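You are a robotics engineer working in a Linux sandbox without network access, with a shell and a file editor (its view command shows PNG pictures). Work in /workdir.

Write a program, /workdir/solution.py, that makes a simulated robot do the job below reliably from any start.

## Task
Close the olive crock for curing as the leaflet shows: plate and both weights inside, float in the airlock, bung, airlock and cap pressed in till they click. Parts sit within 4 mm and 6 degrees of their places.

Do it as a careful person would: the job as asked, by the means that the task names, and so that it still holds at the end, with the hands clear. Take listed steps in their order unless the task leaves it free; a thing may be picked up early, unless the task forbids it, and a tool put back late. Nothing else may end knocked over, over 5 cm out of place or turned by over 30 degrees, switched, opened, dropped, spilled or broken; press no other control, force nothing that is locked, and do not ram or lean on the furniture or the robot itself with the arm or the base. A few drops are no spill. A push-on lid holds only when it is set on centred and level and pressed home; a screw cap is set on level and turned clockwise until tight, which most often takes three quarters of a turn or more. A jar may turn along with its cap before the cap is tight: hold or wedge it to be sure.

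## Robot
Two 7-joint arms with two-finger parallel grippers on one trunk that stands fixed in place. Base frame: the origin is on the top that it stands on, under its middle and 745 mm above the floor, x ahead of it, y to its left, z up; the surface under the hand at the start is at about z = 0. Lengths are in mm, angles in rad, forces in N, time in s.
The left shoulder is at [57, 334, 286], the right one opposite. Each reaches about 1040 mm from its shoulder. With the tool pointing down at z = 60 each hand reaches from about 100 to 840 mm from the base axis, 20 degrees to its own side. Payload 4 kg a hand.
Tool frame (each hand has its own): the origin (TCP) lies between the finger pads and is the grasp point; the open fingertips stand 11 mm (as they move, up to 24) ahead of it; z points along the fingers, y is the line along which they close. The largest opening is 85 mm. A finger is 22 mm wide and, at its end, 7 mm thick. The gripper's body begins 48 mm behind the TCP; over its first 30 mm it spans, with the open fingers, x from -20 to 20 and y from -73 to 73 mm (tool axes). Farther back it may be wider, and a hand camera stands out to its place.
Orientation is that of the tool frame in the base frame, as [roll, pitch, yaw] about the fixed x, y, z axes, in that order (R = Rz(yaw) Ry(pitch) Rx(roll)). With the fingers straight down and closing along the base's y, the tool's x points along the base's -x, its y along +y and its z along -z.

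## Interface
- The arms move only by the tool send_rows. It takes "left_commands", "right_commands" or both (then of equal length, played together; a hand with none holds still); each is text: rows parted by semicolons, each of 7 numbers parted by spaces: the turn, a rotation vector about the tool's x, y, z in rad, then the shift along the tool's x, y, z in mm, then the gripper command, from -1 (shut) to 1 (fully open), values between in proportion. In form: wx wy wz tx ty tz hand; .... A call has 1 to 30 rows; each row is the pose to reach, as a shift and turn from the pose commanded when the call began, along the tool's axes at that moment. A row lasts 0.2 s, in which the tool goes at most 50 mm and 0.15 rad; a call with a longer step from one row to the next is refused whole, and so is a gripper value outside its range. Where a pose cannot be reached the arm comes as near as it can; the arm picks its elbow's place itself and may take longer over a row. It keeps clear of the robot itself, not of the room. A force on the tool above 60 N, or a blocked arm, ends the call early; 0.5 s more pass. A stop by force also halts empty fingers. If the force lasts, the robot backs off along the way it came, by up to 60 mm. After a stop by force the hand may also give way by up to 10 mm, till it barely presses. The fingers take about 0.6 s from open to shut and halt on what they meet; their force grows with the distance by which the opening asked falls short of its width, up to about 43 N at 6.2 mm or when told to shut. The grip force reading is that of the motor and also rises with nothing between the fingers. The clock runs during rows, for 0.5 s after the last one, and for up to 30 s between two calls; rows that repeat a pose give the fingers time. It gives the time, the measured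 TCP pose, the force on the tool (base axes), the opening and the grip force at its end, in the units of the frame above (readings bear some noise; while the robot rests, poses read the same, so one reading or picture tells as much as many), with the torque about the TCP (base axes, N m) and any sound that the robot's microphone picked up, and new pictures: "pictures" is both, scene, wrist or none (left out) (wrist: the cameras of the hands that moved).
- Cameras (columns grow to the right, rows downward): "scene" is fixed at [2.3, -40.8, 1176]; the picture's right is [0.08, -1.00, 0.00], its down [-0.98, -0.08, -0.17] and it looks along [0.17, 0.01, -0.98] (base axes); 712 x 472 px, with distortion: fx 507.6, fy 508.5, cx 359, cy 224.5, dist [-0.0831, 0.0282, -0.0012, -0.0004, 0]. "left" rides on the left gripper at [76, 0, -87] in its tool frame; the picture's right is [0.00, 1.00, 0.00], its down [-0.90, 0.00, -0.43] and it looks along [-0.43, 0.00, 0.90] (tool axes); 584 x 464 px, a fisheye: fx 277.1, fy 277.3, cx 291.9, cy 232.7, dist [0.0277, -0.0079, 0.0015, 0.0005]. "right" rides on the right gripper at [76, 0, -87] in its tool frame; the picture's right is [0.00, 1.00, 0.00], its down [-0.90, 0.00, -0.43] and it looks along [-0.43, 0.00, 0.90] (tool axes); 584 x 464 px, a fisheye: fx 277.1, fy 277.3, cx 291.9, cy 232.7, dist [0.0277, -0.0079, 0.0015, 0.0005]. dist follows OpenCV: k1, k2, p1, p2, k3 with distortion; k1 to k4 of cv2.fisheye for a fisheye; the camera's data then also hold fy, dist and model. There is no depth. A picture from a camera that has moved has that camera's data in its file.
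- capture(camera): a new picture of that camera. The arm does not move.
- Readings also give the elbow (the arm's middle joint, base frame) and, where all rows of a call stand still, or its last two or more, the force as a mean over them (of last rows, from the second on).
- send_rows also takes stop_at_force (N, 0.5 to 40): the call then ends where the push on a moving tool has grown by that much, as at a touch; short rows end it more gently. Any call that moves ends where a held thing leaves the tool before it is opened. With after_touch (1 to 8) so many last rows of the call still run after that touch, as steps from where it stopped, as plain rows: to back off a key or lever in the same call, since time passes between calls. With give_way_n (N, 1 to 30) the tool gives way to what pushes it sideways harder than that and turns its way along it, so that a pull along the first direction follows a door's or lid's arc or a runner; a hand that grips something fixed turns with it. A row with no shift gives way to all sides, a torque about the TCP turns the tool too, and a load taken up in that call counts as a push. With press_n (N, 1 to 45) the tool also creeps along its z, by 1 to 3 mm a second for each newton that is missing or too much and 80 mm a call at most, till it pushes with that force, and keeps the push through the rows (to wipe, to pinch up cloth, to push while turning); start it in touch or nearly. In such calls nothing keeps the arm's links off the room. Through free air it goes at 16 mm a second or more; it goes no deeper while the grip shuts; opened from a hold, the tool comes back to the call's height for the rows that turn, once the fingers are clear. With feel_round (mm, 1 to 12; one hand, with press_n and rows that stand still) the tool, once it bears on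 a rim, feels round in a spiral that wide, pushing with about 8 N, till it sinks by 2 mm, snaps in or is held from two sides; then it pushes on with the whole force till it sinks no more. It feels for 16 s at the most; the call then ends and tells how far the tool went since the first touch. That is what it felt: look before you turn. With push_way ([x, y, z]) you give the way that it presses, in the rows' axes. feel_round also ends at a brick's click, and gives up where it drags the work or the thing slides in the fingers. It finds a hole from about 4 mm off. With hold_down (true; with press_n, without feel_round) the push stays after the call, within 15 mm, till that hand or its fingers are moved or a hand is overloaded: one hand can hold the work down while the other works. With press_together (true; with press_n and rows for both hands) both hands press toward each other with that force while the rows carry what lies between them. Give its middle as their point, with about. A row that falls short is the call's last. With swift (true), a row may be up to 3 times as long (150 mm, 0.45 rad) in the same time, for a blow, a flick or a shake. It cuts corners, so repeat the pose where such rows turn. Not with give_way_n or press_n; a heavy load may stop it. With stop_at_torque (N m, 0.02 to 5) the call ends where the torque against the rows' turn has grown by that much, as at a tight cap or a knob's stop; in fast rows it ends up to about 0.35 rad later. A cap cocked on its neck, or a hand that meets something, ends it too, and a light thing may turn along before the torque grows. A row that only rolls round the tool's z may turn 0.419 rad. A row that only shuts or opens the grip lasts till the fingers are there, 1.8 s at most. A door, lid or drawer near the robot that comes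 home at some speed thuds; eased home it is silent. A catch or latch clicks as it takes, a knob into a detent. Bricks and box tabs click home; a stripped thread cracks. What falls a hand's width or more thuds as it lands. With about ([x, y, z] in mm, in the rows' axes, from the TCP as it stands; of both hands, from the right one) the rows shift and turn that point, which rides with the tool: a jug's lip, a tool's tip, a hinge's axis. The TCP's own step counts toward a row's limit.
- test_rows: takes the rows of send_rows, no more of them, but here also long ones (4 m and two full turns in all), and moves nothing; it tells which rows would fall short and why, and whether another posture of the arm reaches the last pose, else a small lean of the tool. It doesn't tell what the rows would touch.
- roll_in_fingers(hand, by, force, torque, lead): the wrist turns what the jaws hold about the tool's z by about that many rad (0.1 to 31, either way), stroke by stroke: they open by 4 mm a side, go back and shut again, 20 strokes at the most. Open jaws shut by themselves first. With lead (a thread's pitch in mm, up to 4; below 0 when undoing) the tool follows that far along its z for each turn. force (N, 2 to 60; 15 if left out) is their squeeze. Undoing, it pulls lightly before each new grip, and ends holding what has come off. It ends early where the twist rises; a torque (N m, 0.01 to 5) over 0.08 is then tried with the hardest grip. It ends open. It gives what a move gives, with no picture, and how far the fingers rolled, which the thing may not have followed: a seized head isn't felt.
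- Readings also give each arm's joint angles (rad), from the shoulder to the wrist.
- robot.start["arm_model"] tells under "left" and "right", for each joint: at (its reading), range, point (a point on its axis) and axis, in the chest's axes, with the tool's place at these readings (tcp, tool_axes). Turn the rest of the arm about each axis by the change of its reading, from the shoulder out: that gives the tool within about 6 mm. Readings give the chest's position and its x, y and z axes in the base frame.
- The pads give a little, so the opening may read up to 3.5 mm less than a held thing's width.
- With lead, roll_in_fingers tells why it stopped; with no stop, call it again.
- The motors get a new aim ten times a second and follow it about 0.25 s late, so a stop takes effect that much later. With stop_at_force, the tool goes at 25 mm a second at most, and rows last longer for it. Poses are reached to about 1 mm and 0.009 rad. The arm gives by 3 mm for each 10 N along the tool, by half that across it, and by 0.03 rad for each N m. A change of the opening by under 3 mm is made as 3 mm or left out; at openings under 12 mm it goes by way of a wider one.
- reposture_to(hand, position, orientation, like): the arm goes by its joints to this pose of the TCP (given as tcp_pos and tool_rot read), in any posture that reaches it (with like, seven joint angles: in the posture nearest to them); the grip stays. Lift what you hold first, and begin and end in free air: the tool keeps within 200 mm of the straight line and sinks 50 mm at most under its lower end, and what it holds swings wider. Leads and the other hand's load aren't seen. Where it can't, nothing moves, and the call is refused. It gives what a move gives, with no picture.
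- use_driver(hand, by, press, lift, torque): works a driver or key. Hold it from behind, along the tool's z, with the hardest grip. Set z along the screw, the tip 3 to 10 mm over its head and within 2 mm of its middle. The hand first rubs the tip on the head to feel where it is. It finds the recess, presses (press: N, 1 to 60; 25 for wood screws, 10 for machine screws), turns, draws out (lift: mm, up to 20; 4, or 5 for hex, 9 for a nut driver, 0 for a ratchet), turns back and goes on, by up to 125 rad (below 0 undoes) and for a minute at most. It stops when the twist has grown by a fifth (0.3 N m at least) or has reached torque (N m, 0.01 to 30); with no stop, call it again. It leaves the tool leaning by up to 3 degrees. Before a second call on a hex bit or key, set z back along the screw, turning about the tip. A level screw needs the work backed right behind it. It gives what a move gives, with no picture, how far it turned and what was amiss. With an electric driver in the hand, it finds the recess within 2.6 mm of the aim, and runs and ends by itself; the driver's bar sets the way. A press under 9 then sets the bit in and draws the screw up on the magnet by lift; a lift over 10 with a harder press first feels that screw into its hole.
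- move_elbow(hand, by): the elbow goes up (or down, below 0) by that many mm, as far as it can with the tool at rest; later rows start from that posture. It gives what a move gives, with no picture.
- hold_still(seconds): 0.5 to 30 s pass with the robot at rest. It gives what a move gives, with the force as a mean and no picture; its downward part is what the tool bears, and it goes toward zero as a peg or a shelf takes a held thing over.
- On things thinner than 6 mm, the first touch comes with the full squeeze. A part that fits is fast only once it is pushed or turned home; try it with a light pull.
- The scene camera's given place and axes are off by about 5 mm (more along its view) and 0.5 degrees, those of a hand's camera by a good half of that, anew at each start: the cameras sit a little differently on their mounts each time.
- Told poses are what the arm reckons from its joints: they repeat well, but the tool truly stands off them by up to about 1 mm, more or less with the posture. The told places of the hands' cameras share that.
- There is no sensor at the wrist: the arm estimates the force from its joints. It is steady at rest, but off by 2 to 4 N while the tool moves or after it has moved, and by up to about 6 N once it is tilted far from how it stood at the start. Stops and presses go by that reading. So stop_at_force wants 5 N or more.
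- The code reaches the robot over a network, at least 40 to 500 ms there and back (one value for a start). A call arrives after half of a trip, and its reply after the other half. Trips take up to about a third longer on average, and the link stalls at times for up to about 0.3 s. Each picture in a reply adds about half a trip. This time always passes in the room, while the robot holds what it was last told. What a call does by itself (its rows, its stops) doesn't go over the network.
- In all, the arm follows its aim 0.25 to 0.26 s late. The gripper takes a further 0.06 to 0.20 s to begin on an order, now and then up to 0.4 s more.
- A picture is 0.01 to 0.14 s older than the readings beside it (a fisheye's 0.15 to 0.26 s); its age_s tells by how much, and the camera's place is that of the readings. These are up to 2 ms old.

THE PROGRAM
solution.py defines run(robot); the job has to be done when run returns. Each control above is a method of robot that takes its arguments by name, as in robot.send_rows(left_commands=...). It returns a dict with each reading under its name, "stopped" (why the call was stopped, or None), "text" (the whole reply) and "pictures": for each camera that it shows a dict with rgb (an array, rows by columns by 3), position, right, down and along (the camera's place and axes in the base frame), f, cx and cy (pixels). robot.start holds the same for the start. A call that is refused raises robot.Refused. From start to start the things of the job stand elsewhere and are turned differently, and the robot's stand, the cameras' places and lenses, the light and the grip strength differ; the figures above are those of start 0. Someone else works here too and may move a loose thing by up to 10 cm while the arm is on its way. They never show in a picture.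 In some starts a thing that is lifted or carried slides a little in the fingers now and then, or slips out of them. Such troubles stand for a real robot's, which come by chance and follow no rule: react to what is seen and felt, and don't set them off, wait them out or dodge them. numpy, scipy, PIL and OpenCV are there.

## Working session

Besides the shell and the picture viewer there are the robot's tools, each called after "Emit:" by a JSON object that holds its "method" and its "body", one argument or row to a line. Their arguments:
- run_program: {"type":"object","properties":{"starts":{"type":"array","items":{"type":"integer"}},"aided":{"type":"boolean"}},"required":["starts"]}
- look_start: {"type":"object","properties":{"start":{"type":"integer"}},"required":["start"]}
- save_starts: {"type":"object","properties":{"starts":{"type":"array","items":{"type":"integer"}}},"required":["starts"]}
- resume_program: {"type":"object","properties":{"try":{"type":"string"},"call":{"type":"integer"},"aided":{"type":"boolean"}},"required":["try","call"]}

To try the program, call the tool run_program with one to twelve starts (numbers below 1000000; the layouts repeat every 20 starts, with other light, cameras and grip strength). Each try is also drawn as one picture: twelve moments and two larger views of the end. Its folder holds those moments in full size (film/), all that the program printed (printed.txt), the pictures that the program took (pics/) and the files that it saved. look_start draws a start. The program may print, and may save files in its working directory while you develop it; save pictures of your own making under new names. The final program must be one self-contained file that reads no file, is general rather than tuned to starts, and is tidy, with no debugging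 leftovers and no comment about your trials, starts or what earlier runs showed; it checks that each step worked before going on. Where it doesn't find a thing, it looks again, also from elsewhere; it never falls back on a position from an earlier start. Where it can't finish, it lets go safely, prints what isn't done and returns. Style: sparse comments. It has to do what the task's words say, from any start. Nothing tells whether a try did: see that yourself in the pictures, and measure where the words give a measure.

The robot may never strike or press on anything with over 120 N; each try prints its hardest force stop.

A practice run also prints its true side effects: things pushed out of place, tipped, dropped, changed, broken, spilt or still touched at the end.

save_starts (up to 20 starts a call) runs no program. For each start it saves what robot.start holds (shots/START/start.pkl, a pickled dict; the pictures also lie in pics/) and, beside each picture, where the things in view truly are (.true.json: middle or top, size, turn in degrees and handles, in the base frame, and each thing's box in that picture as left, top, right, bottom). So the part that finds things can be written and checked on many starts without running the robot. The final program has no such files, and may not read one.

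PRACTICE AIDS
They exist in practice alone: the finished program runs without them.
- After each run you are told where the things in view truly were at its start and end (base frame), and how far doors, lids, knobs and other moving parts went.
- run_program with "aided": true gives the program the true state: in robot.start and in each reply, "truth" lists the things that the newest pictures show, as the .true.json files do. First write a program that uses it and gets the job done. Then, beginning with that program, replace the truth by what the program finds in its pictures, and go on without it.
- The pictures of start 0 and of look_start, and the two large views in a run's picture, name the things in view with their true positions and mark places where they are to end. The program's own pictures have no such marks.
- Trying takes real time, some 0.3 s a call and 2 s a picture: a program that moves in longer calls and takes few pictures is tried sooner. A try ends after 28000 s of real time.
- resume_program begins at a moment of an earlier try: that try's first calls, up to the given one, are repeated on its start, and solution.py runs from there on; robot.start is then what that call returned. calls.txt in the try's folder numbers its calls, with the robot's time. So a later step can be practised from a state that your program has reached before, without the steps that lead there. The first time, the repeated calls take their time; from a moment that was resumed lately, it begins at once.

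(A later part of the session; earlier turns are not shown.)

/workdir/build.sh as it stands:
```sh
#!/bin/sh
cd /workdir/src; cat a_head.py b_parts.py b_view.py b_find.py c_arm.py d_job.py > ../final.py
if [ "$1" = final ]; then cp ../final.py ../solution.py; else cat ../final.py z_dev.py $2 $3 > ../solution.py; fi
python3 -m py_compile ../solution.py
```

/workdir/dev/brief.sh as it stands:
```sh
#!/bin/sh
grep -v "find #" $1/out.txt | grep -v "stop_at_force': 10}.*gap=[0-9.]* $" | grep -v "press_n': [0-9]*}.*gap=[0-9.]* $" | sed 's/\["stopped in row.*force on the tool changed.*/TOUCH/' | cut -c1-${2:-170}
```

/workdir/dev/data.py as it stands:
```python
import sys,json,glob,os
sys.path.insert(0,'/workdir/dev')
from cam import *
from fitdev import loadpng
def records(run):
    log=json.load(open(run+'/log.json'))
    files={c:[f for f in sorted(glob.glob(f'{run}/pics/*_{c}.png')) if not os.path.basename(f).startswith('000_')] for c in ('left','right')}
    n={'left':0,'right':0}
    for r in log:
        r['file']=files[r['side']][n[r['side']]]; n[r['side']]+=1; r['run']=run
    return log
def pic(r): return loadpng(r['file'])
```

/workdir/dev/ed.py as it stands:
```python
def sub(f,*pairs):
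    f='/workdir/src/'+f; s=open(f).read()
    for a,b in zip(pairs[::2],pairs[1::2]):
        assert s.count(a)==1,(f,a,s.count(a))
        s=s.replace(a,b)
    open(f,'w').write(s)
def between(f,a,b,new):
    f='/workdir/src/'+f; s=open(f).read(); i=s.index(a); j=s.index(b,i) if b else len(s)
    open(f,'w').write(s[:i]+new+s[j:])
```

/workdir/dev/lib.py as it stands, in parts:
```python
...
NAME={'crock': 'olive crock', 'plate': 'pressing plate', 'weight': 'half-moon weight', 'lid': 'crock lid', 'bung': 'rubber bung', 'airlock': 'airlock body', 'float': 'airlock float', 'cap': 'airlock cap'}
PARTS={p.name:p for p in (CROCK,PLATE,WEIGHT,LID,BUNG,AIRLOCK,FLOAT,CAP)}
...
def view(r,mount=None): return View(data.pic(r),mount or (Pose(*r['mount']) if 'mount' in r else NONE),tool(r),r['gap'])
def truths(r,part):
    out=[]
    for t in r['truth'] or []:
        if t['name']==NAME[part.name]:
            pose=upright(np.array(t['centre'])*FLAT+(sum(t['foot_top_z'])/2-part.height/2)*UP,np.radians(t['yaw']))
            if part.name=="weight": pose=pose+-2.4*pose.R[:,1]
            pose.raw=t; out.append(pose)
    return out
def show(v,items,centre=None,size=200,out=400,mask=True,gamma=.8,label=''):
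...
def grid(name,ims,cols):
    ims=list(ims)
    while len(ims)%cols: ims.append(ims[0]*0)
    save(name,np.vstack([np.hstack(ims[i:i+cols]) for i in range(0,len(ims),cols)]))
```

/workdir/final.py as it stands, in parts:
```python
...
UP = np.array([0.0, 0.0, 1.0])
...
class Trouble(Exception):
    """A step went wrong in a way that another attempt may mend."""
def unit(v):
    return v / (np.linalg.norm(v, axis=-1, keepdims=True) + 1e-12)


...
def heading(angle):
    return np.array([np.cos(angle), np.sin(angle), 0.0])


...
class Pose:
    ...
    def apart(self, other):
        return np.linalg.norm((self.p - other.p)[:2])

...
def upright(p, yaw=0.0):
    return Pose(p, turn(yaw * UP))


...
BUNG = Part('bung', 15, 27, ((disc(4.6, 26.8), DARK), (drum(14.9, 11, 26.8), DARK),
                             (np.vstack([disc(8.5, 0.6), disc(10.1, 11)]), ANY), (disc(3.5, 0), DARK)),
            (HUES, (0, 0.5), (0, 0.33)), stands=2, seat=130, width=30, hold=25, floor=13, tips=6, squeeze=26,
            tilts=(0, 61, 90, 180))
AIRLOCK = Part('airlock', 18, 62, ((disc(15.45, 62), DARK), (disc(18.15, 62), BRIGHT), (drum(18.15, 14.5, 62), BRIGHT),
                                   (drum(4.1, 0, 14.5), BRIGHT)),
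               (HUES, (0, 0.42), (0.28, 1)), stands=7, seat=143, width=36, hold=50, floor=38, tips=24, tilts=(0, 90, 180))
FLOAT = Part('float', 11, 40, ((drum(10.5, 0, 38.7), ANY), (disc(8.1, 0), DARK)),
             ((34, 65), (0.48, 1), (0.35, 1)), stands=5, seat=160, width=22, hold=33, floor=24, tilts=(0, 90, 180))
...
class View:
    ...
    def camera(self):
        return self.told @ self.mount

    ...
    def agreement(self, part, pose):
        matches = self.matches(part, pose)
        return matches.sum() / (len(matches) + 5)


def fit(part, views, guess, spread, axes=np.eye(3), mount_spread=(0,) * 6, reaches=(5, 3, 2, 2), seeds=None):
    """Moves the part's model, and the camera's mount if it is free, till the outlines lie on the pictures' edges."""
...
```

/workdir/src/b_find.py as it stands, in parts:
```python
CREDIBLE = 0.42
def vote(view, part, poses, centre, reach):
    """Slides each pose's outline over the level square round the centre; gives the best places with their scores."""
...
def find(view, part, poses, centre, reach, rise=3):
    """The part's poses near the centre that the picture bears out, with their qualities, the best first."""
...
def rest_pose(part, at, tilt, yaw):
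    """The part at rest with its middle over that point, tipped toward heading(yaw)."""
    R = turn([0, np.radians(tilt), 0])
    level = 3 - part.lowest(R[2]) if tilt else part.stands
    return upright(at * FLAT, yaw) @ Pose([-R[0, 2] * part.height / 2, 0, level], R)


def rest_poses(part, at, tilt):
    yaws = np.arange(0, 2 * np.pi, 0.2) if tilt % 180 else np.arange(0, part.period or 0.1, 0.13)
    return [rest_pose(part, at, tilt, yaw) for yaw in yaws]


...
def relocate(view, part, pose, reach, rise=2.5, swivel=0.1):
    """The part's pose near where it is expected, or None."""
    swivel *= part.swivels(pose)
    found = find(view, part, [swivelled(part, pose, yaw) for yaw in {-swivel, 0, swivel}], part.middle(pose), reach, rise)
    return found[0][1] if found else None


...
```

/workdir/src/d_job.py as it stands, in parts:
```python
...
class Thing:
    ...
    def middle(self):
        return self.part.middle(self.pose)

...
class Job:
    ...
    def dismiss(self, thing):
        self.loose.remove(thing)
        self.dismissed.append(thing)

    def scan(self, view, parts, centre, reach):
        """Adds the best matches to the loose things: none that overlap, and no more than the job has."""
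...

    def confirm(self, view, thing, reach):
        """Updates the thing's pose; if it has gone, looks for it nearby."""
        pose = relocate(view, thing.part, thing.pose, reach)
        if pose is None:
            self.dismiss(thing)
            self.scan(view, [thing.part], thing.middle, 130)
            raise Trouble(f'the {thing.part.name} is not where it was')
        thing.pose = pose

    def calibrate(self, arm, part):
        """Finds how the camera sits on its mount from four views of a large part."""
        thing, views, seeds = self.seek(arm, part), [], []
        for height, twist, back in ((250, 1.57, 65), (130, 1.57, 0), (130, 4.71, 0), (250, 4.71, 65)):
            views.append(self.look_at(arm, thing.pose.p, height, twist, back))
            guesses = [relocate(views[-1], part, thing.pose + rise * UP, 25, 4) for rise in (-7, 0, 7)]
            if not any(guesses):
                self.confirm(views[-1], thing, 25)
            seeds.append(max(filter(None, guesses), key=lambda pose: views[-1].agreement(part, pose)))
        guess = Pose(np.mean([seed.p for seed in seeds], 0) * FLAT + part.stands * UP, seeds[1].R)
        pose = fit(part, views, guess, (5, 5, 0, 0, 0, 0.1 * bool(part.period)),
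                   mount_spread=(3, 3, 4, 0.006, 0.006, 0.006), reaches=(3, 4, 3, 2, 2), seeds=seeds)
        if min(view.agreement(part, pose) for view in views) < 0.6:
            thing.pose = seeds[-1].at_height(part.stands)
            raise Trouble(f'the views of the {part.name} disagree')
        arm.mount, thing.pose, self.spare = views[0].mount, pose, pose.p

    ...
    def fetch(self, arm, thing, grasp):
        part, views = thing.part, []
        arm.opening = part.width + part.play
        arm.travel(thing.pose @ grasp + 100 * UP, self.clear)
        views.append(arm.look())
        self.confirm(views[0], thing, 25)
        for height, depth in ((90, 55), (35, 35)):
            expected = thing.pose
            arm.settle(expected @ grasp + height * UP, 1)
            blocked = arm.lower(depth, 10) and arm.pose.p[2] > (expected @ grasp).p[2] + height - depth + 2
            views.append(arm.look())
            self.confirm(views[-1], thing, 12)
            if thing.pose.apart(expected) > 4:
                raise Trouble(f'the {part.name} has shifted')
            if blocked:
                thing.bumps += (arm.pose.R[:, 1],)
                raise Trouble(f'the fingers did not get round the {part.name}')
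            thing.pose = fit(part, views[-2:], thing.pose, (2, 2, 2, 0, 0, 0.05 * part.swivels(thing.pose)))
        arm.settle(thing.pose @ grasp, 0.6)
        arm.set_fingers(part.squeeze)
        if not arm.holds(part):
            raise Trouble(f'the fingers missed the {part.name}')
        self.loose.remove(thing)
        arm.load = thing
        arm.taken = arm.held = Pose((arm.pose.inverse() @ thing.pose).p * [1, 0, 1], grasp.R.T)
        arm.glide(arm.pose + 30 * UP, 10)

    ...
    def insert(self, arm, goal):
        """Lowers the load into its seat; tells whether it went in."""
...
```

```bash
cd /workdir; grep -n -A22 "639.9 PLAN" runs/021_start56/out.txt | cut -c1-220; cat > dev/t1.py <<'E'
from lib import *
rs=data.records('/workdir/runs/021_start56')
idx=[i for i,r in enumerate(rs) if r['tag'].startswith('fetch') and 'float' in r['tag']]
print(idx)
ims=[]
for i in idx[-8:-2]:
    r=rs[i]; v=view(r); t=[t for t in r['truth'] if t['name']==NAME['float']][0]
    print(i,t)
    at=np.array(t['centre'])
    f=find(v,FLOAT,rest_poses(FLOAT,at,90),at,20)
    ims.append(show(v,[(FLOAT,f[0][1])],size=200,label=str(i)))
grid('t1',ims,3)
E
cd dev; python3 t1.py
```

```text
211: 639.9 PLAN float at [354.0, -284.0, 16.0] tilt 90 lean 48 relay False twist 1.95 room 20
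212-   find #59 float t90 r25: 0.96 [353.7, -285.0, 15.9] err=[1.2, 0.5, 0.4] TILT=89
213-   656.2 right {'stop_at_force': 10} p=[336.1, -328.3, 67.9] F=[0.1, 0.2, 1.2] gap=44.0 
214-   find #60 float t90 r12: 0.89 [353.5, -284.1, 16.0] err=[1.0, 1.3, 0.5] TILT=89
215-   659.6 right {'stop_at_force': 10} p=[336.0, -329.3, 31.6] F=[0.4, 0.1, 3.4] gap=44.0 
216-   find #61 float t90 r12: 0.59 [355.7, -280.1, 15.7] err=[3.1, 5.4, 0.2] TILT=89
217-the float has shifted
218- 663.9 PLAN float at [356.0, -280.0, 16.0] tilt 90 lean 48 relay False twist 1.93 room 19
219-   find #62 float t90 r25: 0.95 [353.5, -285.1, 15.5] err=[1.0, 0.4, 0.0] TILT=89
220-   673.1 right {'stop_at_force': 10} p=[334.8, -330.3, 67.5] F=[0.6, 0.2, 2.2] gap=44.0 
221-   find #63 float t90 r12: 0.93 [353.8, -283.9, 15.4] err=[1.4, 1.5, -0.1] TILT=89
222-   676.4 right {'stop_at_force': 10} p=[334.9, -329.2, 32.2] F=[1.5, -0.4, 2.3] gap=44.0 
223-   find #64 float t90 r12: 0.54 [355.9, -280.4, 15.9] err=[3.3, 5.0, 0.4] TILT=89
224-the float has shifted
225- 680.5 PLAN float at [356.0, -280.0, 16.0] tilt 90 lean 48 relay False twist 1.94 room 20
226-   find #65 float t90 r25: 0.95 [353.6, -285.1, 15.6] err=[1.1, 0.3, 0.1] TILT=89
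227-   688.7 right {'stop_at_force': 10} p=[336.0, -330.3, 67.5] F=[0.1, 0.5, 2.3] gap=44.0 
228-   find #66 float t90 r12: 0.91 [354.1, -283.6, 15.8] err=[1.6, 1.9, 0.3] TILT=89
229-   692.1 right {'stop_at_force': 10} p=[335.3, -330.1, 32.7] F=[0.3, -0.1, 3.4] gap=44.0 
230-   find #67 float t90 r12: 0.65 [355.7, -279.7, 15.5] err=[3.0, 5.9, -0.0] TILT=89
231-the float has shifted
232- 696.2 PLAN float at [356.0, -280.0, 15.0] tilt 90 lean 48 relay False twist 1.93 room 19
233-   find #68 float t90 r25: 0.96 [353.4, -285.2, 15.6] err=[0.8, 0.3, 0.1] TILT=89
[45, 46, 47, 53, 54, 55, 59, 60, 61, 62, 63, 64, 65, 66, 67, 68, 69, 70, 71, 72, 73, 74, 75, 76, 77, 78, 79, 80, 81, 82, 83, 84, 85, 86, 87, 88, 89, 90, 91]
84 {'name': 'airlock float', 'centre': [345.0, -304.0, 15.0], 'size': [22.0, 22.0, 40.0], 'yaw': 158.0, 'tilt': 89, 'foot_top_z': [1.0, 30.0]}
85 {'name': 'airlock float', 'centre': [345.0, -304.0, 15.0], 'size': [22.0, 22.0, 40.0], 'yaw': 158.0, 'tilt': 89, 'foot_top_z': [1.0, 30.0]}
86 {'name': 'airlock float', 'centre': [345.0, -304.0, 15.0], 'size': [22.0, 22.0, 40.0], 'yaw': 158.0, 'tilt': 89, 'foot_top_z': [1.0, 30.0]}
87 {'name': 'airlock float', 'centre': [345.0, -304.0, 15.0], 'size': [22.0, 22.0, 40.0], 'yaw': 158.0, 'tilt': 89, 'foot_top_z': [1.0, 30.0]}
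88 {'name': 'airlock float', 'centre': [345.0, -304.0, 15.0], 'size': [22.0, 22.0, 40.0], 'yaw': 158.0, 'tilt': 89, 'foot_top_z': [1.0, 30.0]}Traceback (most recent call last):
  File "/workdir/dev/t1.py", line 11, in <module>
    ims.append(show(v,[(FLOAT,f[0][1])],size=200,label=str(i)))
                              ~^^^
IndexError: list index out of range
```

```bash
cd /workdir/dev; cat > t1.py <<'E'
from lib import *
rs=data.records('/workdir/runs/021_start56')
ims=[]
pose=rest_pose(FLOAT,np.array([345.5,-303.5,0]),90,np.radians(-112))
for i in (59,60,61):
    r=rs[i]; v=view(r)
    p=relocate(v,FLOAT,pose,12)
    ims.append(show(v,[(FLOAT,p)],size=200,label=str(i)))
    ims.append(show(v,[(FLOAT,pose)],size=200,label=str(i)))
grid('t1',ims[::2]+ims[1::2],3)
E
python3 t1.py
```

```text
(no output)
```

View /workdir/view/t1.png

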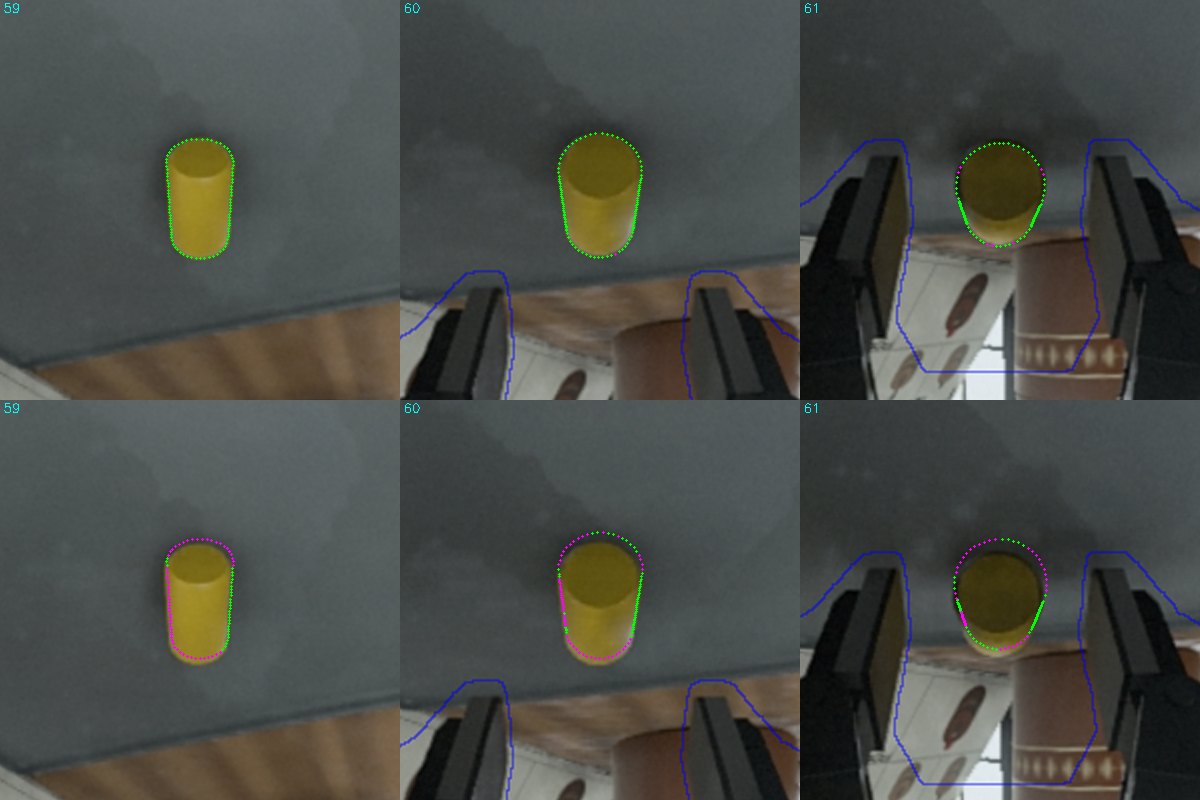

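```bash
cd /workdir; dev/brief.sh runs/021_start55 160 | grep -v "track #" | head -120
```

```text
  mount right [-0.21 -1.34 -2.75] [-0.04 -0.01  0.19]
  59.3 PLAN lid at [345.0, -353.0, 5.0] tilt 0 lean 0 relay False twist 4.53 room 60
   held [-0.3, -0.0, 41.7] gap 42.4 from [344.2, -352.9, 5.3] err=[-0.8, 0.1, 0.3]
    91.3 right {'stop_at_force': 7} p=[386.1, -81.4, 154.8] F=[-0.4, 0.7, -3.8] gap=42.4 TOUCH
   inserted True off [-0.3, 0.2, 0.3] foot-seat 0.3
  98.2 DONE lid off [-0.2, 0.2, 0.0]
   held [-8.8, 0.0, 28.8] gap 27.6 from [246.6, -482.0, 5.4] err=[-0.4, -0.0, 0.4]
   124.0 right  p=[244.7, -478.7, 160.8] F=[-0.5, -0.6, -2.4] gap=27.6 ['right hand out of reach, approached as far as the arm can: row 6 (row 6: joint 4 at its
HARNESS row 1 steps farther than a row can; nothing moved
row 1 steps farther than a row can; nothing moved
   133.0 right {'stop_at_force': 6} p=[234.7, -488.1, 33.6] F=[0.7, -1.1, -1.8] gap=27.6 TOUCH
the bung had to be put down for a better grasp
 138.6 PLAN bung at [247.0, -481.0, 7.0] tilt 0 lean -4 relay False twist 1.82 room 41
   held [1.8, 0.0, 36.7] gap 28.1 from [246.9, -481.1, 4.9] err=[0.9, -0.1, -0.1]
   177.0 right {'stop_at_force': 7} p=[385.6, -81.4, 168.1] F=[-0.5, 0.2, 1.6] gap=28.8 TOUCH
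   inserted True off [-0.2, 0.5, 0.8] foot-seat 0.8
   182.8 right {'stop_at_force': 6} p=[385.1, -81.5, 182.7] F=[-1.3, 0.1, 0.5] gap=6.5 TOUCH
   187.2 right {'press_n': 25} p=[385.3, -80.8, 181.4] F=[-4.4, -4.4, 23.5] gap=6.8 ['heard: snap']
 192.7 DONE bung off [0.1, -0.1, 0.0]
HARNESS the airlock is not where it was
the airlock is not where it was
  identify 1 None
  identify 2 None
  identify 3 None
HARNESS the airlock is not where it seemed to be
the airlock is not where it seemed to be
  identify 1 tilt 0 yaw 0 [0.8] err=[-0.8, -0.2, 0.2]
  identify 2 tilt 0 yaw 0 [0.71, 0.97] err=[-0.2, -0.0, 0.8]
  identify 3 tilt 0 yaw 0 [0.79, 0.88, 0.78] err=[-0.5, 0.2, 0.7]
HARNESS the airlock is not where it was
the airlock is not where it was
  identify 1 None
  identify 2 None
  identify 3 None
HARNESS the airlock is not where it seemed to be
the airlock is not where it seemed to be
  identify 1 tilt 0 yaw 0 [0.79] err=[-0.5, -0.4, 0.1]
  identify 2 tilt 0 yaw 0 [0.8, 0.97] err=[-0.2, -0.2, 0.5]
  identify 3 tilt 0 yaw 0 [0.8, 0.96, 0.76] err=[-0.3, -0.1, 0.5]
   held [33.5, 0.0, 45.7] gap 34.8 from [440.1, -507.8, 7.8] err=[0.1, 0.2, 0.8]
   489.9 right {'stop_at_force': 6} p=[365.2, -386.4, 31.7] F=[-1.1, 0.1, 0.2] gap=34.8 TOUCH
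 492.7 HARNESS laid airlock 90
  identify 1 tilt 90 yaw -59 [0.64] err=[-0.5, 1.4, -0.8] TILT=91
  identify 2 tilt 90 yaw -59 [0.65, 0.66] err=[-0.4, 0.8, -0.0] TILT=91
  identify 3 tilt 90 yaw -59 [0.65, 0.65, 0.77] err=[-0.4, 0.9, -0.0] TILT=91
 529.0 PLAN airlock at [337.0, -339.0, 23.0] tilt 90 lean -44 relay False twist 5.79 room 31
   held [34.8, 0.0, 52.9] gap 34.8 from [337.1, -338.9, 22.2] err=[-0.1, 0.5, -0.8] TILT=91
   582.4 right {'stop_at_force': 7} p=[374.1, -78.5, 207.1] F=[-0.8, -2.3, -0.5] gap=34.8 TOUCH
   inserted True off [0.2, 0.7, 1.8] foot-seat 1.8
   589.9 right {'stop_at_force': 6} p=[385.4, -81.5, 230.5] F=[0.3, 0.9, 0.6] gap=24.0 TOUCH
   596.6 right {'press_n': 35} p=[386.4, -80.5, 228.5] F=[-5.8, -3.9, 36.2] gap=23.2 ['heard: snap']
   597.9 right  p=[385.6, -81.9, 232.0] F=[-0.9, 1.3, -0.3] gap=24.0 ['stopped in row 3 (right hand): the held thing left the tool; the commanded pose is now th
 602.5 DONE airlock off [0.1, 2.0, 0.0]
HARNESS the float is not where it was
the float is not where it was
  identify 1 tilt 180 yaw 0 [0.79] err=[-1.2, -0.4, -2.3]
  identify 2 tilt 180 yaw 0 [0.77, 0.61] err=[-0.6, 0.4, -1.0]
  identify 3 tilt 180 yaw 0 [0.79, 0.57, 0.77] err=[-0.8, 0.5, -1.2]
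   670.6 right {'stop_at_force': 10} p=[406.6, -495.8, 44.3] F=[-1.1, -1.7, 0.5] gap=43.6 TOUCH
HARNESS the fingers did not get round the float
the fingers did not get round the float
   679.7 right  p=[426.4, -495.5, 304.1] F=[0.6, 1.8, -0.9] gap=43.6 ['right hand out of reach, approached as far as the arm can: row 15 (row 15: joint 6 at its
   held [19.5, 0.0, 4.4] gap 21.6 from [417.9, -484.0, 44.0] err=[-0.1, 0.0, -1.0]
   711.1 right {'stop_at_force': 6} p=[342.5, -327.2, 33.4] F=[1.6, 0.6, 2.9] gap=21.6 TOUCH
 713.7 HARNESS laid float 90
  identify 1 tilt 90 yaw -172 [0.75] err=[-1.7, 0.6, -0.2] TILT=89
  identify 2 tilt 90 yaw 8 [0.85, 0.82] err=[-0.0, 0.6, 0.1] TILT=89
  identify 3 tilt 90 yaw 8 [0.85, 0.81, 0.73] err=[-0.1, 0.7, 0.1] TILT=89
 751.9 PLAN float at [314.0, -334.0, 16.0] tilt 90 lean 52 relay False twist 3.22 room 25
   held [-26.4, 0.0, 43.4] gap 20.8 from [311.8, -334.5, 14.9] err=[-2.4, 0.3, -0.6] TILT=89
   790.4 right {'stop_at_force': 7} p=[367.4, -82.6, 229.9] F=[-1.6, -1.9, -0.8] gap=20.8 
   inserted True off [-0.2, -1.0, 21.9] foot-seat 21.9
 798.7 DONE float off [-0.4, -0.7, 0.0]
   held [0.1, 0.0, 35.9] gap 40.0 from [455.6, -419.4, 5.1] err=[-0.4, -0.4, 0.1]
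   840.4 right {'stop_at_force': 6} p=[352.7, -403.0, 52.2] F=[0.0, -0.3, -0.2] gap=40.0 TOUCH
 843.2 HARNESS laid cap 90
  identify 1 tilt 90 yaw -268 [0.7] err=[0.9, 3.3, -0.8] TILT=93
  identify 2 tilt 90 yaw -91 [0.72, 0.43] err=[0.5, 0.9, 0.7] TILT=93
  identify 3 tilt 90 yaw -90 [0.66, 0.47, 0.96] err=[0.4, 0.8, 0.9] TILT=93
 877.5 PLAN cap at [353.0, -377.0, 28.0] tilt 90 lean -44 relay False twist 5.51 room 45
   held [11.3, 0.0, 26.5] gap 43.2 from [352.9, -378.1, 24.9] err=[0.1, -0.6, -2.1] TILT=93
   927.1 right {'stop_at_force': 7} p=[375.3, -77.3, 233.2] F=[-1.0, -1.3, -2.2] gap=43.2 TOUCH
   929.8 right {'press_n': 10, 'feel_round': 3} p=[376.1, -77.3, 225.1] F=[-0.7, -2.1, 0.7] gap=43.2 ['the right tool went since the first touch: [0.5, -0.1, -5
   inserted True off [1.3, 0.1, 0.2] foot-seat 0.2
   938.4 right {'stop_at_force': 6} p=[385.7, -78.4, 237.2] F=[0.1, 0.2, 0.6] gap=13.7 TOUCH
   942.9 right {'press_n': 25} p=[385.9, -78.3, 235.6] F=[-4.3, -4.8, 24.9] gap=14.4 ['heard: snap']
 949.6 DONE cap off [-1.2, 0.1, 0.0]
```

```bash
cd /workdir; grep -v "stop_at_force" runs/021_start57/out.txt | cut -c1-190 | head -90
```

```text
   find #0 lid t0 r380: 0.85 [341.8, -146.8, -0.6] err=[-3.2, 6.2, -5.6]
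   find #0 weight t0 r380: 0.56 [527.6, 64.9, 5.8] err=[152.2, -336.2, 0.8] yaw=-4.4; 0.52 [285.0, -380.7, 5.2] err=[14.9, -776.1, 0.2] yaw=88.3; 0.51 [441.8, -380.6, 5.0] err=[63.8, -779.0,
   find #0 cap t0 r380: 0.93 [452.5, -214.4, 1.4] err=[-2.5, 5.6, -3.6]
   find #0 float t0 r380: 0.93 [340.7, -297.5, 4.3] err=[-2.3, 5.5, -0.7]
   find #0 airlock t0 r380: 0.87 [436.8, -302.6, 6.9] err=[-3.2, 5.4, -0.1]
   find #0 bung t0 r380: 0.83 [90.0, -106.0, 1.4] err=[0.0, 4.0, 1.4]; 0.52 [341.1, -297.3, 2.2] err=[251.1, -187.3, 2.2]; 0.44 [-9.0, 85.6, 1.5] err=[-99.0, 195.6, 1.5]
   find #1 crock t0 r380: 0.63 [398.2, 126.8, 4.0] err=[-1.8, 0.8, 4.0]
   find #1 plate t0 r380: 0.85 [308.0, 543.8, 4.2] err=[1.0, 0.8, -0.8] yaw=-2.4; 0.50 [412.4, 403.7, 6.3] err=[105.4, -139.3, 1.3] yaw=-29.9
   find #1 weight t0 r380: 0.94 [380.7, 399.9, 7.9] err=[0.1, -1.1, 2.9] yaw=-0.5; 0.85 [267.3, 399.0, 5.5] err=[-0.1, 1.1, 0.5] yaw=-0.7; 0.65 [537.8, -67.8, 5.1] err=[157.8, -470.5, 0.1] y
   find #1 cap t0 r380: 0.43 [534.6, 18.7, 4.2] err=[79.6, 238.7, -0.8]
   find #1 bung t0 r380: 0.57 [92.3, -100.9, 5.0] err=[2.3, 9.1, 5.0]
   find #2 lid t0 r25: 0.84 [347.0, -148.9, -1.4] err=[2.0, 4.1, -6.4]
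   find #2 lid t0 r25: 0.86 [347.0, -148.8, -1.0] err=[2.0, 4.2, -6.0]
   find #2 lid t0 r25: 0.82 [347.0, -148.8, -0.7] err=[2.0, 4.2, -5.7]
   find #3 lid t0 r25: 0.63 [346.3, -149.1, 0.4] err=[1.3, 3.9, -4.6]
   find #3 lid t0 r25: 0.81 [346.3, -149.1, 0.4] err=[1.3, 3.9, -4.6]
   find #3 lid t0 r25: 0.67 [346.3, -149.1, 0.5] err=[1.3, 3.9, -4.5]
   find #4 lid t0 r25: 0.63 [343.1, -156.5, 0.2] err=[-1.9, -3.5, -4.8]
   find #4 lid t0 r25: 0.78 [343.1, -156.4, 0.3] err=[-1.9, -3.4, -4.7]
   find #4 lid t0 r25: 0.65 [343.1, -156.4, 0.4] err=[-1.9, -3.4, -4.6]
   find #5 lid t0 r25: 0.84 [342.7, -157.1, -2.2] err=[-2.3, -4.1, -7.2]
   find #5 lid t0 r25: 0.84 [342.4, -157.0, -1.0] err=[-2.6, -4.0, -6.0]
   find #5 lid t0 r25: 0.79 [342.3, -157.0, -0.5] err=[-2.7, -4.0, -5.5]
  mount right [ 2.43  0.19 -5.23] [0.03 0.19 0.3 ]
   find #6 crock t0 r25: 0.66 [399.5, 125.6, 0.0] err=[-0.5, -0.4, 0.0]
  61.3 PLAN lid at [345.0, -153.0, 5.0] tilt 0 lean 0 relay False twist 1.80 room 67
   find #7 lid t0 r25: 0.77 [344.7, -152.7, 4.8] err=[-0.3, 0.3, -0.2]
   find #8 lid t0 r12: 0.68 [344.8, -152.8, 5.4] err=[-0.2, 0.2, 0.4]
   find #9 lid t0 r12: 0.63 [344.8, -153.2, 5.2] err=[-0.2, -0.2, 0.2]
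   held [-0.1, 0.0, 41.3] gap 42.4 from [344.8, -153.0, 5.4] err=[-0.2, -0.0, 0.4]
   track #10 [0.6, 0.7, 41.7] foot-seat 36.6 gap 42.4 err=[0.4, 0.5, 0.2]
   find #10 crock t0 r20: 0.46 [399.9, 125.3, 0.0] err=[-0.1, -0.7, 0.0]
   track #11 [0.6, 0.9, 41.9] foot-seat 15.8 gap 42.4 err=[0.1, -0.1, 0.4]
   inserted True off [-0.5, 0.1, -0.1] foot-seat -0.1
   find #12 lid t0 r15: 0.61 [399.1, 126.8, 108.0] err=[0.1, -0.2, 0.0]
 107.3 DONE lid off [-0.4, 1.4, 0.0]
   find #13 bung t0 r25: 0.80 [90.0, -109.4, 0.6] err=[0.0, 0.6, 0.6]
   find #14 bung t0 r12: 0.76 [89.9, -109.4, 0.4] err=[-0.1, 0.6, 0.4]
   find #15 bung t0 r12: 0.73 [89.7, -109.2, 0.8] err=[-0.3, 0.8, 0.8]
   held [-8.9, 0.0, 28.4] gap 28.3 from [89.8, -109.3, 0.9] err=[-0.2, 0.7, 0.9]
 155.2 HARNESS laid bung 90
   find #16 bung t90 r25: 0.71 [324.1, -180.7, 19.9] err=[-0.5, 0.6, 0.4] TILT=90
   find #17 bung t90 r12: 0.63 [324.8, -180.3, 20.7] err=[0.2, 1.0, 1.2] TILT=90
   find #18 bung t90 r12: 0.46 [324.6, -180.7, 21.3] err=[-0.0, 0.5, 1.9] TILT=90
   held [-9.0, 0.0, 9.0] gap 27.6 from [324.8, -180.5, 21.4] err=[0.2, 0.7, 1.9] TILT=90
 196.3 HARNESS laid bung 180
   find #19 bung t0 r20: 0.58 [344.4, -156.7, -5.0] err=[-0.6, 0.3, -10.0] TILT=180
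   find #19 bung t61 r20: 0.56 [332.9, -161.2, 10.1] err=[-1.2, 0.2, -1.9] TILT=180
   find #19 bung t90 r20: 0.50 [329.8, -162.4, 16.9] err=[-2.6, -0.6, -1.6] TILT=180
   find #19 bung t180 r20: 0.75 [343.9, -156.9, 32.3] err=[-1.1, 0.1, 0.3] TILT=180
  identify 1 tilt 180 yaw 0 [0.85] err=[-0.9, 0.2, 0.5] TILT=180
   find #19 bung t0 r20: 0.58 [344.4, -156.7, -4.9] err=[-0.6, 0.3, -9.9] TILT=180
   find #19 bung t61 r20: 0.54 [334.7, -163.6, 10.9] err=[-0.6, 0.1, -1.0] TILT=180
   find #19 bung t90 r20: 0.51 [329.9, -162.4, 16.9] err=[-2.5, -0.6, -1.6] TILT=180
   find #19 bung t180 r20: 0.75 [343.9, -156.9, 32.3] err=[-1.1, 0.1, 0.3] TILT=180
   find #20 bung t0 r20: 0.54 [344.9, -156.0, -4.1] err=[-0.1, 1.0, -9.1] TILT=180
   find #20 bung t61 r20: 0.53 [349.8, -168.5, 9.6] err=[0.4, -0.6, -2.3] TILT=180
   find #20 bung t90 r20: 0.51 [350.8, -170.4, 17.5] err=[0.8, -0.9, -1.0] TILT=180
   find #20 bung t180 r20: 0.66 [345.5, -157.2, 32.1] err=[0.5, -0.2, 0.1] TILT=180
  identify 2 tilt 180 yaw 0 [0.9, 0.77] err=[-0.1, 0.7, 1.3] TILT=180
   find #19 bung t0 r20: 0.58 [344.4, -156.7, -4.9] err=[-0.6, 0.3, -9.9] TILT=180
   find #19 bung t61 r20: 0.56 [332.9, -161.2, 10.1] err=[-1.2, 0.2, -1.8] TILT=180
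   find #19 bung t90 r20: 0.51 [329.8, -162.5, 16.9] err=[-2.6, -0.6, -1.6] TILT=180
   find #19 bung t180 r20: 0.75 [343.9, -156.9, 32.3] err=[-1.1, 0.1, 0.3] TILT=180
   find #20 bung t0 r20: 0.56 [344.9, -156.0, -4.1] err=[-0.1, 1.0, -9.1] TILT=180
   find #20 bung t61 r20: 0.53 [349.8, -168.5, 9.6] err=[0.4, -0.6, -2.4] TILT=180
   find #20 bung t90 r20: 0.50 [350.8, -170.4, 17.5] err=[0.7, -0.8, -1.0] TILT=180
   find #20 bung t180 r20: 0.66 [345.5, -157.2, 32.1] err=[0.5, -0.2, 0.1] TILT=180
   find #21 bung t0 r20: 0.60 [345.1, -156.2, -4.6] err=[0.1, 0.8, -9.6] TILT=180
   find #21 bung t61 r20: 0.51 [333.2, -160.8, 10.4] err=[-0.8, 0.5, -1.6] TILT=180
   find #21 bung t90 r20: 0.51 [333.0, -165.5, 17.7] err=[-1.3, -0.2, -0.8] TILT=180
   find #21 bung t180 r20: 0.75 [344.4, -156.6, 32.4] err=[-0.6, 0.4, 0.4] TILT=180
  identify 3 tilt 180 yaw 0 [0.9, 0.78, 0.87] err=[-0.0, 0.7, 1.2] TILT=180
 222.0 PLAN bung at [345.0, -156.0, 33.0] tilt 180 lean -136 relay True twist 5.11 room 39
   find #22 bung t180 r25: 0.70 [345.0, -156.3, 31.4] err=[-0.0, 0.7, -0.6] TILT=180
   find #23 bung t180 r12: 0.55 [345.0, -156.3, 32.3] err=[-0.0, 0.7, 0.3] TILT=180
   find #24 bung t180 r12: 
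   find #24 bung t0 r130: 
   find #24 bung t61 r130: 
   find #24 bung t90 r130: 
   find #24 bung t180 r130: 
the bung is not where it was
   find #25 bung t0 r380: 0.76 [344.3, -157.6, 0.5] err=[-0.7, -0.6, -4.5] TILT=180; 0.43 [345.1, -303.3, 2.6] err=[0.1, -146.3, -2.4] TILT=180
   find #25 bung t61 r380: 0.69 [355.1, -145.4, 9.3] err=[2.2, 2.8, -2.7] TILT=180; 0.42 [380.6, -430.9, 10.7] err=[24.0, -272.1, -1.3] TILT=180
   find #25 bung t90 r380: 0.52 [352.5, -143.8, 17.3] err=[0.8, 1.5, -1.2] TILT=180; 0.46 [379.6, -442.6, 17.8] err=[34.6, -272.1, -0.7] TILT=180
   find #25 bung t180 r380: 0.59 [346.0, -155.1, 29.2] err=[1.0, 1.9, -2.8] TILT=180; 0.44 [348.8, -303.4, 29.8] err=[3.8, -146.4, -2.2] TILT=180
   find #26 bung t0 r20: 0.55 [345.1, -155.4, -4.0] err=[0.1, 1.6, -9.0] TILT=180
   find #26 bung t61 r20: 0.53 [350.1, -167.9, 9.8] err=[0.6, 0.0, -2.1] TILT=180
   find #26 bung t90 r20: 0.53 [351.0, -170.2, 17.3] err=[1.0, -0.6, -1.2] TILT=180
   find #26 bung t180 r20: 0.69 [345.7, -156.5, 32.2] err=[0.7, 0.5, 0.2] TILT=180
```

```bash
cd /workdir; grep -B7 "not where it was" runs/021_start57/out.txt | grep "r12\|r25\|not where" | cut -c1-150; echo; grep -B9 "not where it was" runs/021_start55/out.txt | grep "r12\|r25\|not where\|r130" | cut -c1-190;  grep -B9 "not where it was" runs/021_start56/out.txt | grep "r12\|r25\|not where\|r130" | cut -c1-190
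```

```text
   find #23 bung t180 r12: 0.55 [345.0, -156.3, 32.3] err=[-0.0, 0.7, 0.3] TILT=180
   find #24 bung t180 r12: 
the bung is not where it was
   find #30 bung t180 r12: 0.57 [344.8, -156.1, 32.1] err=[-0.2, 0.9, 0.1] TILT=180
   find #31 bung t180 r12: 
the bung is not where it was
   find #45 bung t180 r12: 0.64 [345.0, -156.2, 32.2] err=[0.0, 0.8, 0.2] TILT=180
   find #46 bung t180 r12: 
the bung is not where it was

   find #22 airlock t0 r25: 0.92 [440.6, -507.8, 7.5] err=[0.6, 0.2, 0.5]
   find #23 airlock t0 r12: 0.78 [440.4, -507.9, 7.9] err=[0.4, 0.1, 0.9]
   find #24 airlock t0 r12: 
   find #24 airlock t0 r130: 0.49 [387.8, -522.2, 8.0] err=[-52.2, -14.2, 1.0]
   find #24 airlock t90 r130: 0.61 [393.7, -631.8, 23.0] err=[-15.3, -123.8, -15.0]; 0.54 [319.9, -538.7, 20.8] err=[-126.7, -0.4, -17.2]
   find #24 airlock t180 r130: 
HARNESS the airlock is not where it was
the airlock is not where it was
   find #33 airlock t0 r25: 0.92 [440.2, -507.7, 7.6] err=[0.2, 0.3, 0.6]
   find #34 airlock t0 r12: 0.79 [440.2, -507.7, 7.8] err=[0.2, 0.3, 0.8]
   find #35 airlock t0 r12: 
   find #35 airlock t0 r130: 0.48 [388.3, -520.8, 7.3] err=[-51.7, -12.8, 0.3]
   find #35 airlock t90 r130: 0.59 [389.7, -631.7, 22.4] err=[-19.3, -123.6, -15.6]; 0.43 [318.7, -515.0, 21.0] err=[-129.2, 22.9, -17.0]
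   find #35 airlock t180 r130: 
HARNESS the airlock is not where it was
the airlock is not where it was
   find #55 float t0 r25: 0.93 [342.6, -503.4, 4.9] err=[-0.4, -0.4, -0.1]
   find #56 float t0 r12: 
   find #56 float t0 r130: 0.89 [416.8, -482.5, 6.9] err=[-1.2, 1.5, 1.9]
   find #56 float t90 r130: 0.65 [436.5, -507.9, 14.3] err=[6.3, -8.0, -10.7]; 0.56 [464.1, -543.9, 13.0] err=[33.8, -44.1, -12.0]
   find #56 float t180 r130: 0.70 [417.5, -483.5, 44.7] err=[-0.5, 0.5, -0.3]; 0.64 [417.1, -483.0, 45.1] err=[-0.9, 1.0, 0.1]
HARNESS the float is not where it was
the float is not where it was
   find #45 float t0 r25: 0.94 [343.8, -453.9, 5.2] err=[0.8, -0.9, 0.2]
   find #46 float t0 r12: 0.86 [343.2, -453.9, 6.5] err=[0.2, -0.9, 1.5]
   find #47 float t0 r12: 
   find #47 float t0 r130: 
   find #47 float t90 r130: 
   find #47 float t180 r130: 
HARNESS the float is not where it was
the float is not where it was
```

```bash
cd /workdir/dev; cat > t1.py <<'E'
from lib import *
ims=[]
for run,i,part,pose in (('57',24,BUNG,rest_pose(BUNG,np.array([345,-156.3,0]),180,0)+2*UP),('55',24,AIRLOCK,upright([440.4,-507.9,7.5])),('56',47,FLOAT,upright([343.3,-453.9,5.5]))):
    rs=data.records('/workdir/runs/021_start'+run)
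    v=view(rs[i]); print([t for t in rs[i]['truth'] if t['name']==NAME[part.name]])
    p=fit(part,[v],pose,(1,1,1,0,0,0))
    print(v.agreement(part,p),p.p-pose.p,[(round(s,2),q.p.round()) for s,q in vote(v,part,[pose],part.middle(pose),12)])
    ims.append(show(v,[(part,p)],size=260,label=str(i)))
grid('t1',ims,3)
E
python3 t1.py
```

```text
[{'name': 'rubber bung', 'centre': [345.0, -157.0, 19.0], 'size': [30.0, 30.0, 27.0], 'yaw': 7.0, 'tilt': 180, 'foot_top_z': [5.0, 32.0]}]
0.4738955823293173 [0.13494639 0.19989515 0.48827533] [(np.float32(0.27), array([ 345., -156.,   32.]))]
[{'name': 'airlock body', 'centre': [440.0, -508.0, 38.0], 'size': [36.0, 36.0, 62.0], 'yaw': -90.0, 'tilt': 0, 'foot_top_z': [7.0, 69.0]}]
0.5623471882640587 [-0.47159583 -0.36971728  0.63513571] [(np.float32(0.33), array([ 440., -508.,    8.]))]
[{'name': 'airlock float', 'centre': [343.0, -453.0, 25.0], 'size': [22.0, 22.0, 40.0], 'yaw': -90.0, 'tilt': 0, 'foot_top_z': [5.0, 45.0]}]
0.8888888888888888 [ 1.17669497  0.77792576 -0.27929054] []
```

View /workdir/view/t1.png

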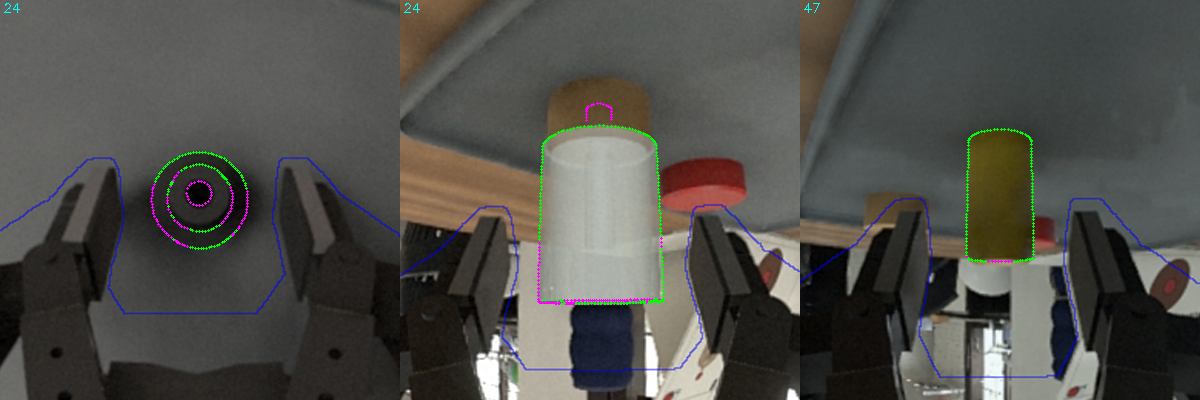

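```bash
cd /workdir; cat dev/ed.py; python3 - <<'E'
import sys; sys.path.insert(0,'dev')
from ed import *
f='src/d_job.py'
between(f,"    def confirm(self","    def calibrate(self",'''    def lose(self, view, thing):
        self.dismiss(thing)
        self.scan(view, [thing.part], thing.middle, 130)
        raise Trouble(f'the {thing.part.name} is not where it was')

    def confirm(self, view, thing, reach):
        """Updates the thing's pose; if it has gone, looks for it nearby."""
        pose = relocate(view, thing.part, thing.pose, reach) or fit(thing.part, [view], thing.pose, (1, 1, 1, 0, 0, 0))
        if view.agreement(thing.part, pose) < CREDIBLE:
            self.lose(view, thing)
        thing.pose = pose

''')
sub(f,"                self.confirm(views[-1], thing, 25)\n            seeds","                self.lose(views[-1], thing)\n            seeds",
"""            if thing.pose.apart(expected) > 4:
                raise Trouble(f'the {part.name} has shifted')""","""            if np.linalg.norm(np.cross(thing.pose.p - expected.p, unit(thing.middle - views[-1].camera.p))) > 4:
                raise Trouble(f'the {part.name} has shifted')""")
E
grep -n "def lose" -B3 -A32 src/d_job.py
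```

```text
def sub(f,*pairs):
    f='/workdir/src/'+f; s=open(f).read()
    for a,b in zip(pairs[::2],pairs[1::2]):
        assert s.count(a)==1,(f,a,s.count(a))
        s=s.replace(a,b)
    open(f,'w').write(s)
def between(f,a,b,new):
    f='/workdir/src/'+f; s=open(f).read(); i=s.index(a); j=s.index(b,i) if b else len(s)
    open(f,'w').write(s[:i]+new+s[j:])Traceback (most recent call last):
  File "<stdin>", line 4, in <module>
  File "/workdir/dev/ed.py", line 8, in between
    f='/workdir/src/'+f; s=open(f).read(); i=s.index(a); j=s.index(b,i) if b else len(s)
                           ~~~~^^^
FileNotFoundError: [Errno 2] No such file or directory: '/workdir/src/src/d_job.py'
```

```bash
cd /workdir; python3 - <<'E'
import sys; sys.path.insert(0,'dev')
from ed import *
f='d_job.py'
between(f,"    def confirm(self","    def calibrate(self",'''    def lose(self, view, thing):
        self.dismiss(thing)
        self.scan(view, [thing.part], thing.middle, 130)
        raise Trouble(f'the {thing.part.name} is not where it was')

    def confirm(self, view, thing, reach):
        """Updates the thing's pose; if it has gone, looks for it nearby."""
        pose = relocate(view, thing.part, thing.pose, reach) or fit(thing.part, [view], thing.pose, (1, 1, 1, 0, 0, 0))
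        if view.agreement(thing.part, pose) < CREDIBLE:
            self.lose(view, thing)
        thing.pose = pose

''')
sub(f,"                self.confirm(views[-1], thing, 25)\n            seeds","                self.lose(views[-1], thing)\n            seeds",
"""            if thing.pose.apart(expected) > 4:
                raise Trouble(f'the {part.name} has shifted')""","""            if np.linalg.norm(np.cross(thing.pose.p - expected.p, unit(thing.middle - views[-1].camera.p))) > 4:
                raise Trouble(f'the {part.name} has shifted')""")
E
./build.sh; cat > dev/fb.py <<'E'
# false-positive check of the direct fit: agreement at empty spots in fetch views
from lib import *
rng=np.random.default_rng(0)
res={}
for run in ('021_start55','021_start56','021_start57','021_start53'):
    rs=data.records('/workdir/runs/'+run)
    for r in rs:
        if not r['tag'].startswith('fetch') or r['R'][2][2]>-0.98: continue
        part=PARTS[r['tag'].split()[-1]]; ts=truths(r,part)
        if not ts or ts[0].raw['tilt']>5: continue
        v=view(r)
        for k in range(8):
            pose=ts[0]+heading(rng.uniform(0,7))*rng.uniform(15,70)
            p=fit(part,[v],pose,(1,1,1,0,0,0))
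            res.setdefault(part.name,[]).append(v.agreement(part,p))
for k,a in res.items(): print(k,len(a),np.percentile(a,[50,90,99,100]).round(2))
E
cd dev; python3 fb.py
```

```text
lid 96 [0.08 0.13 0.17 0.17]
bung 24 [0.05 0.18 0.26 0.27]
```

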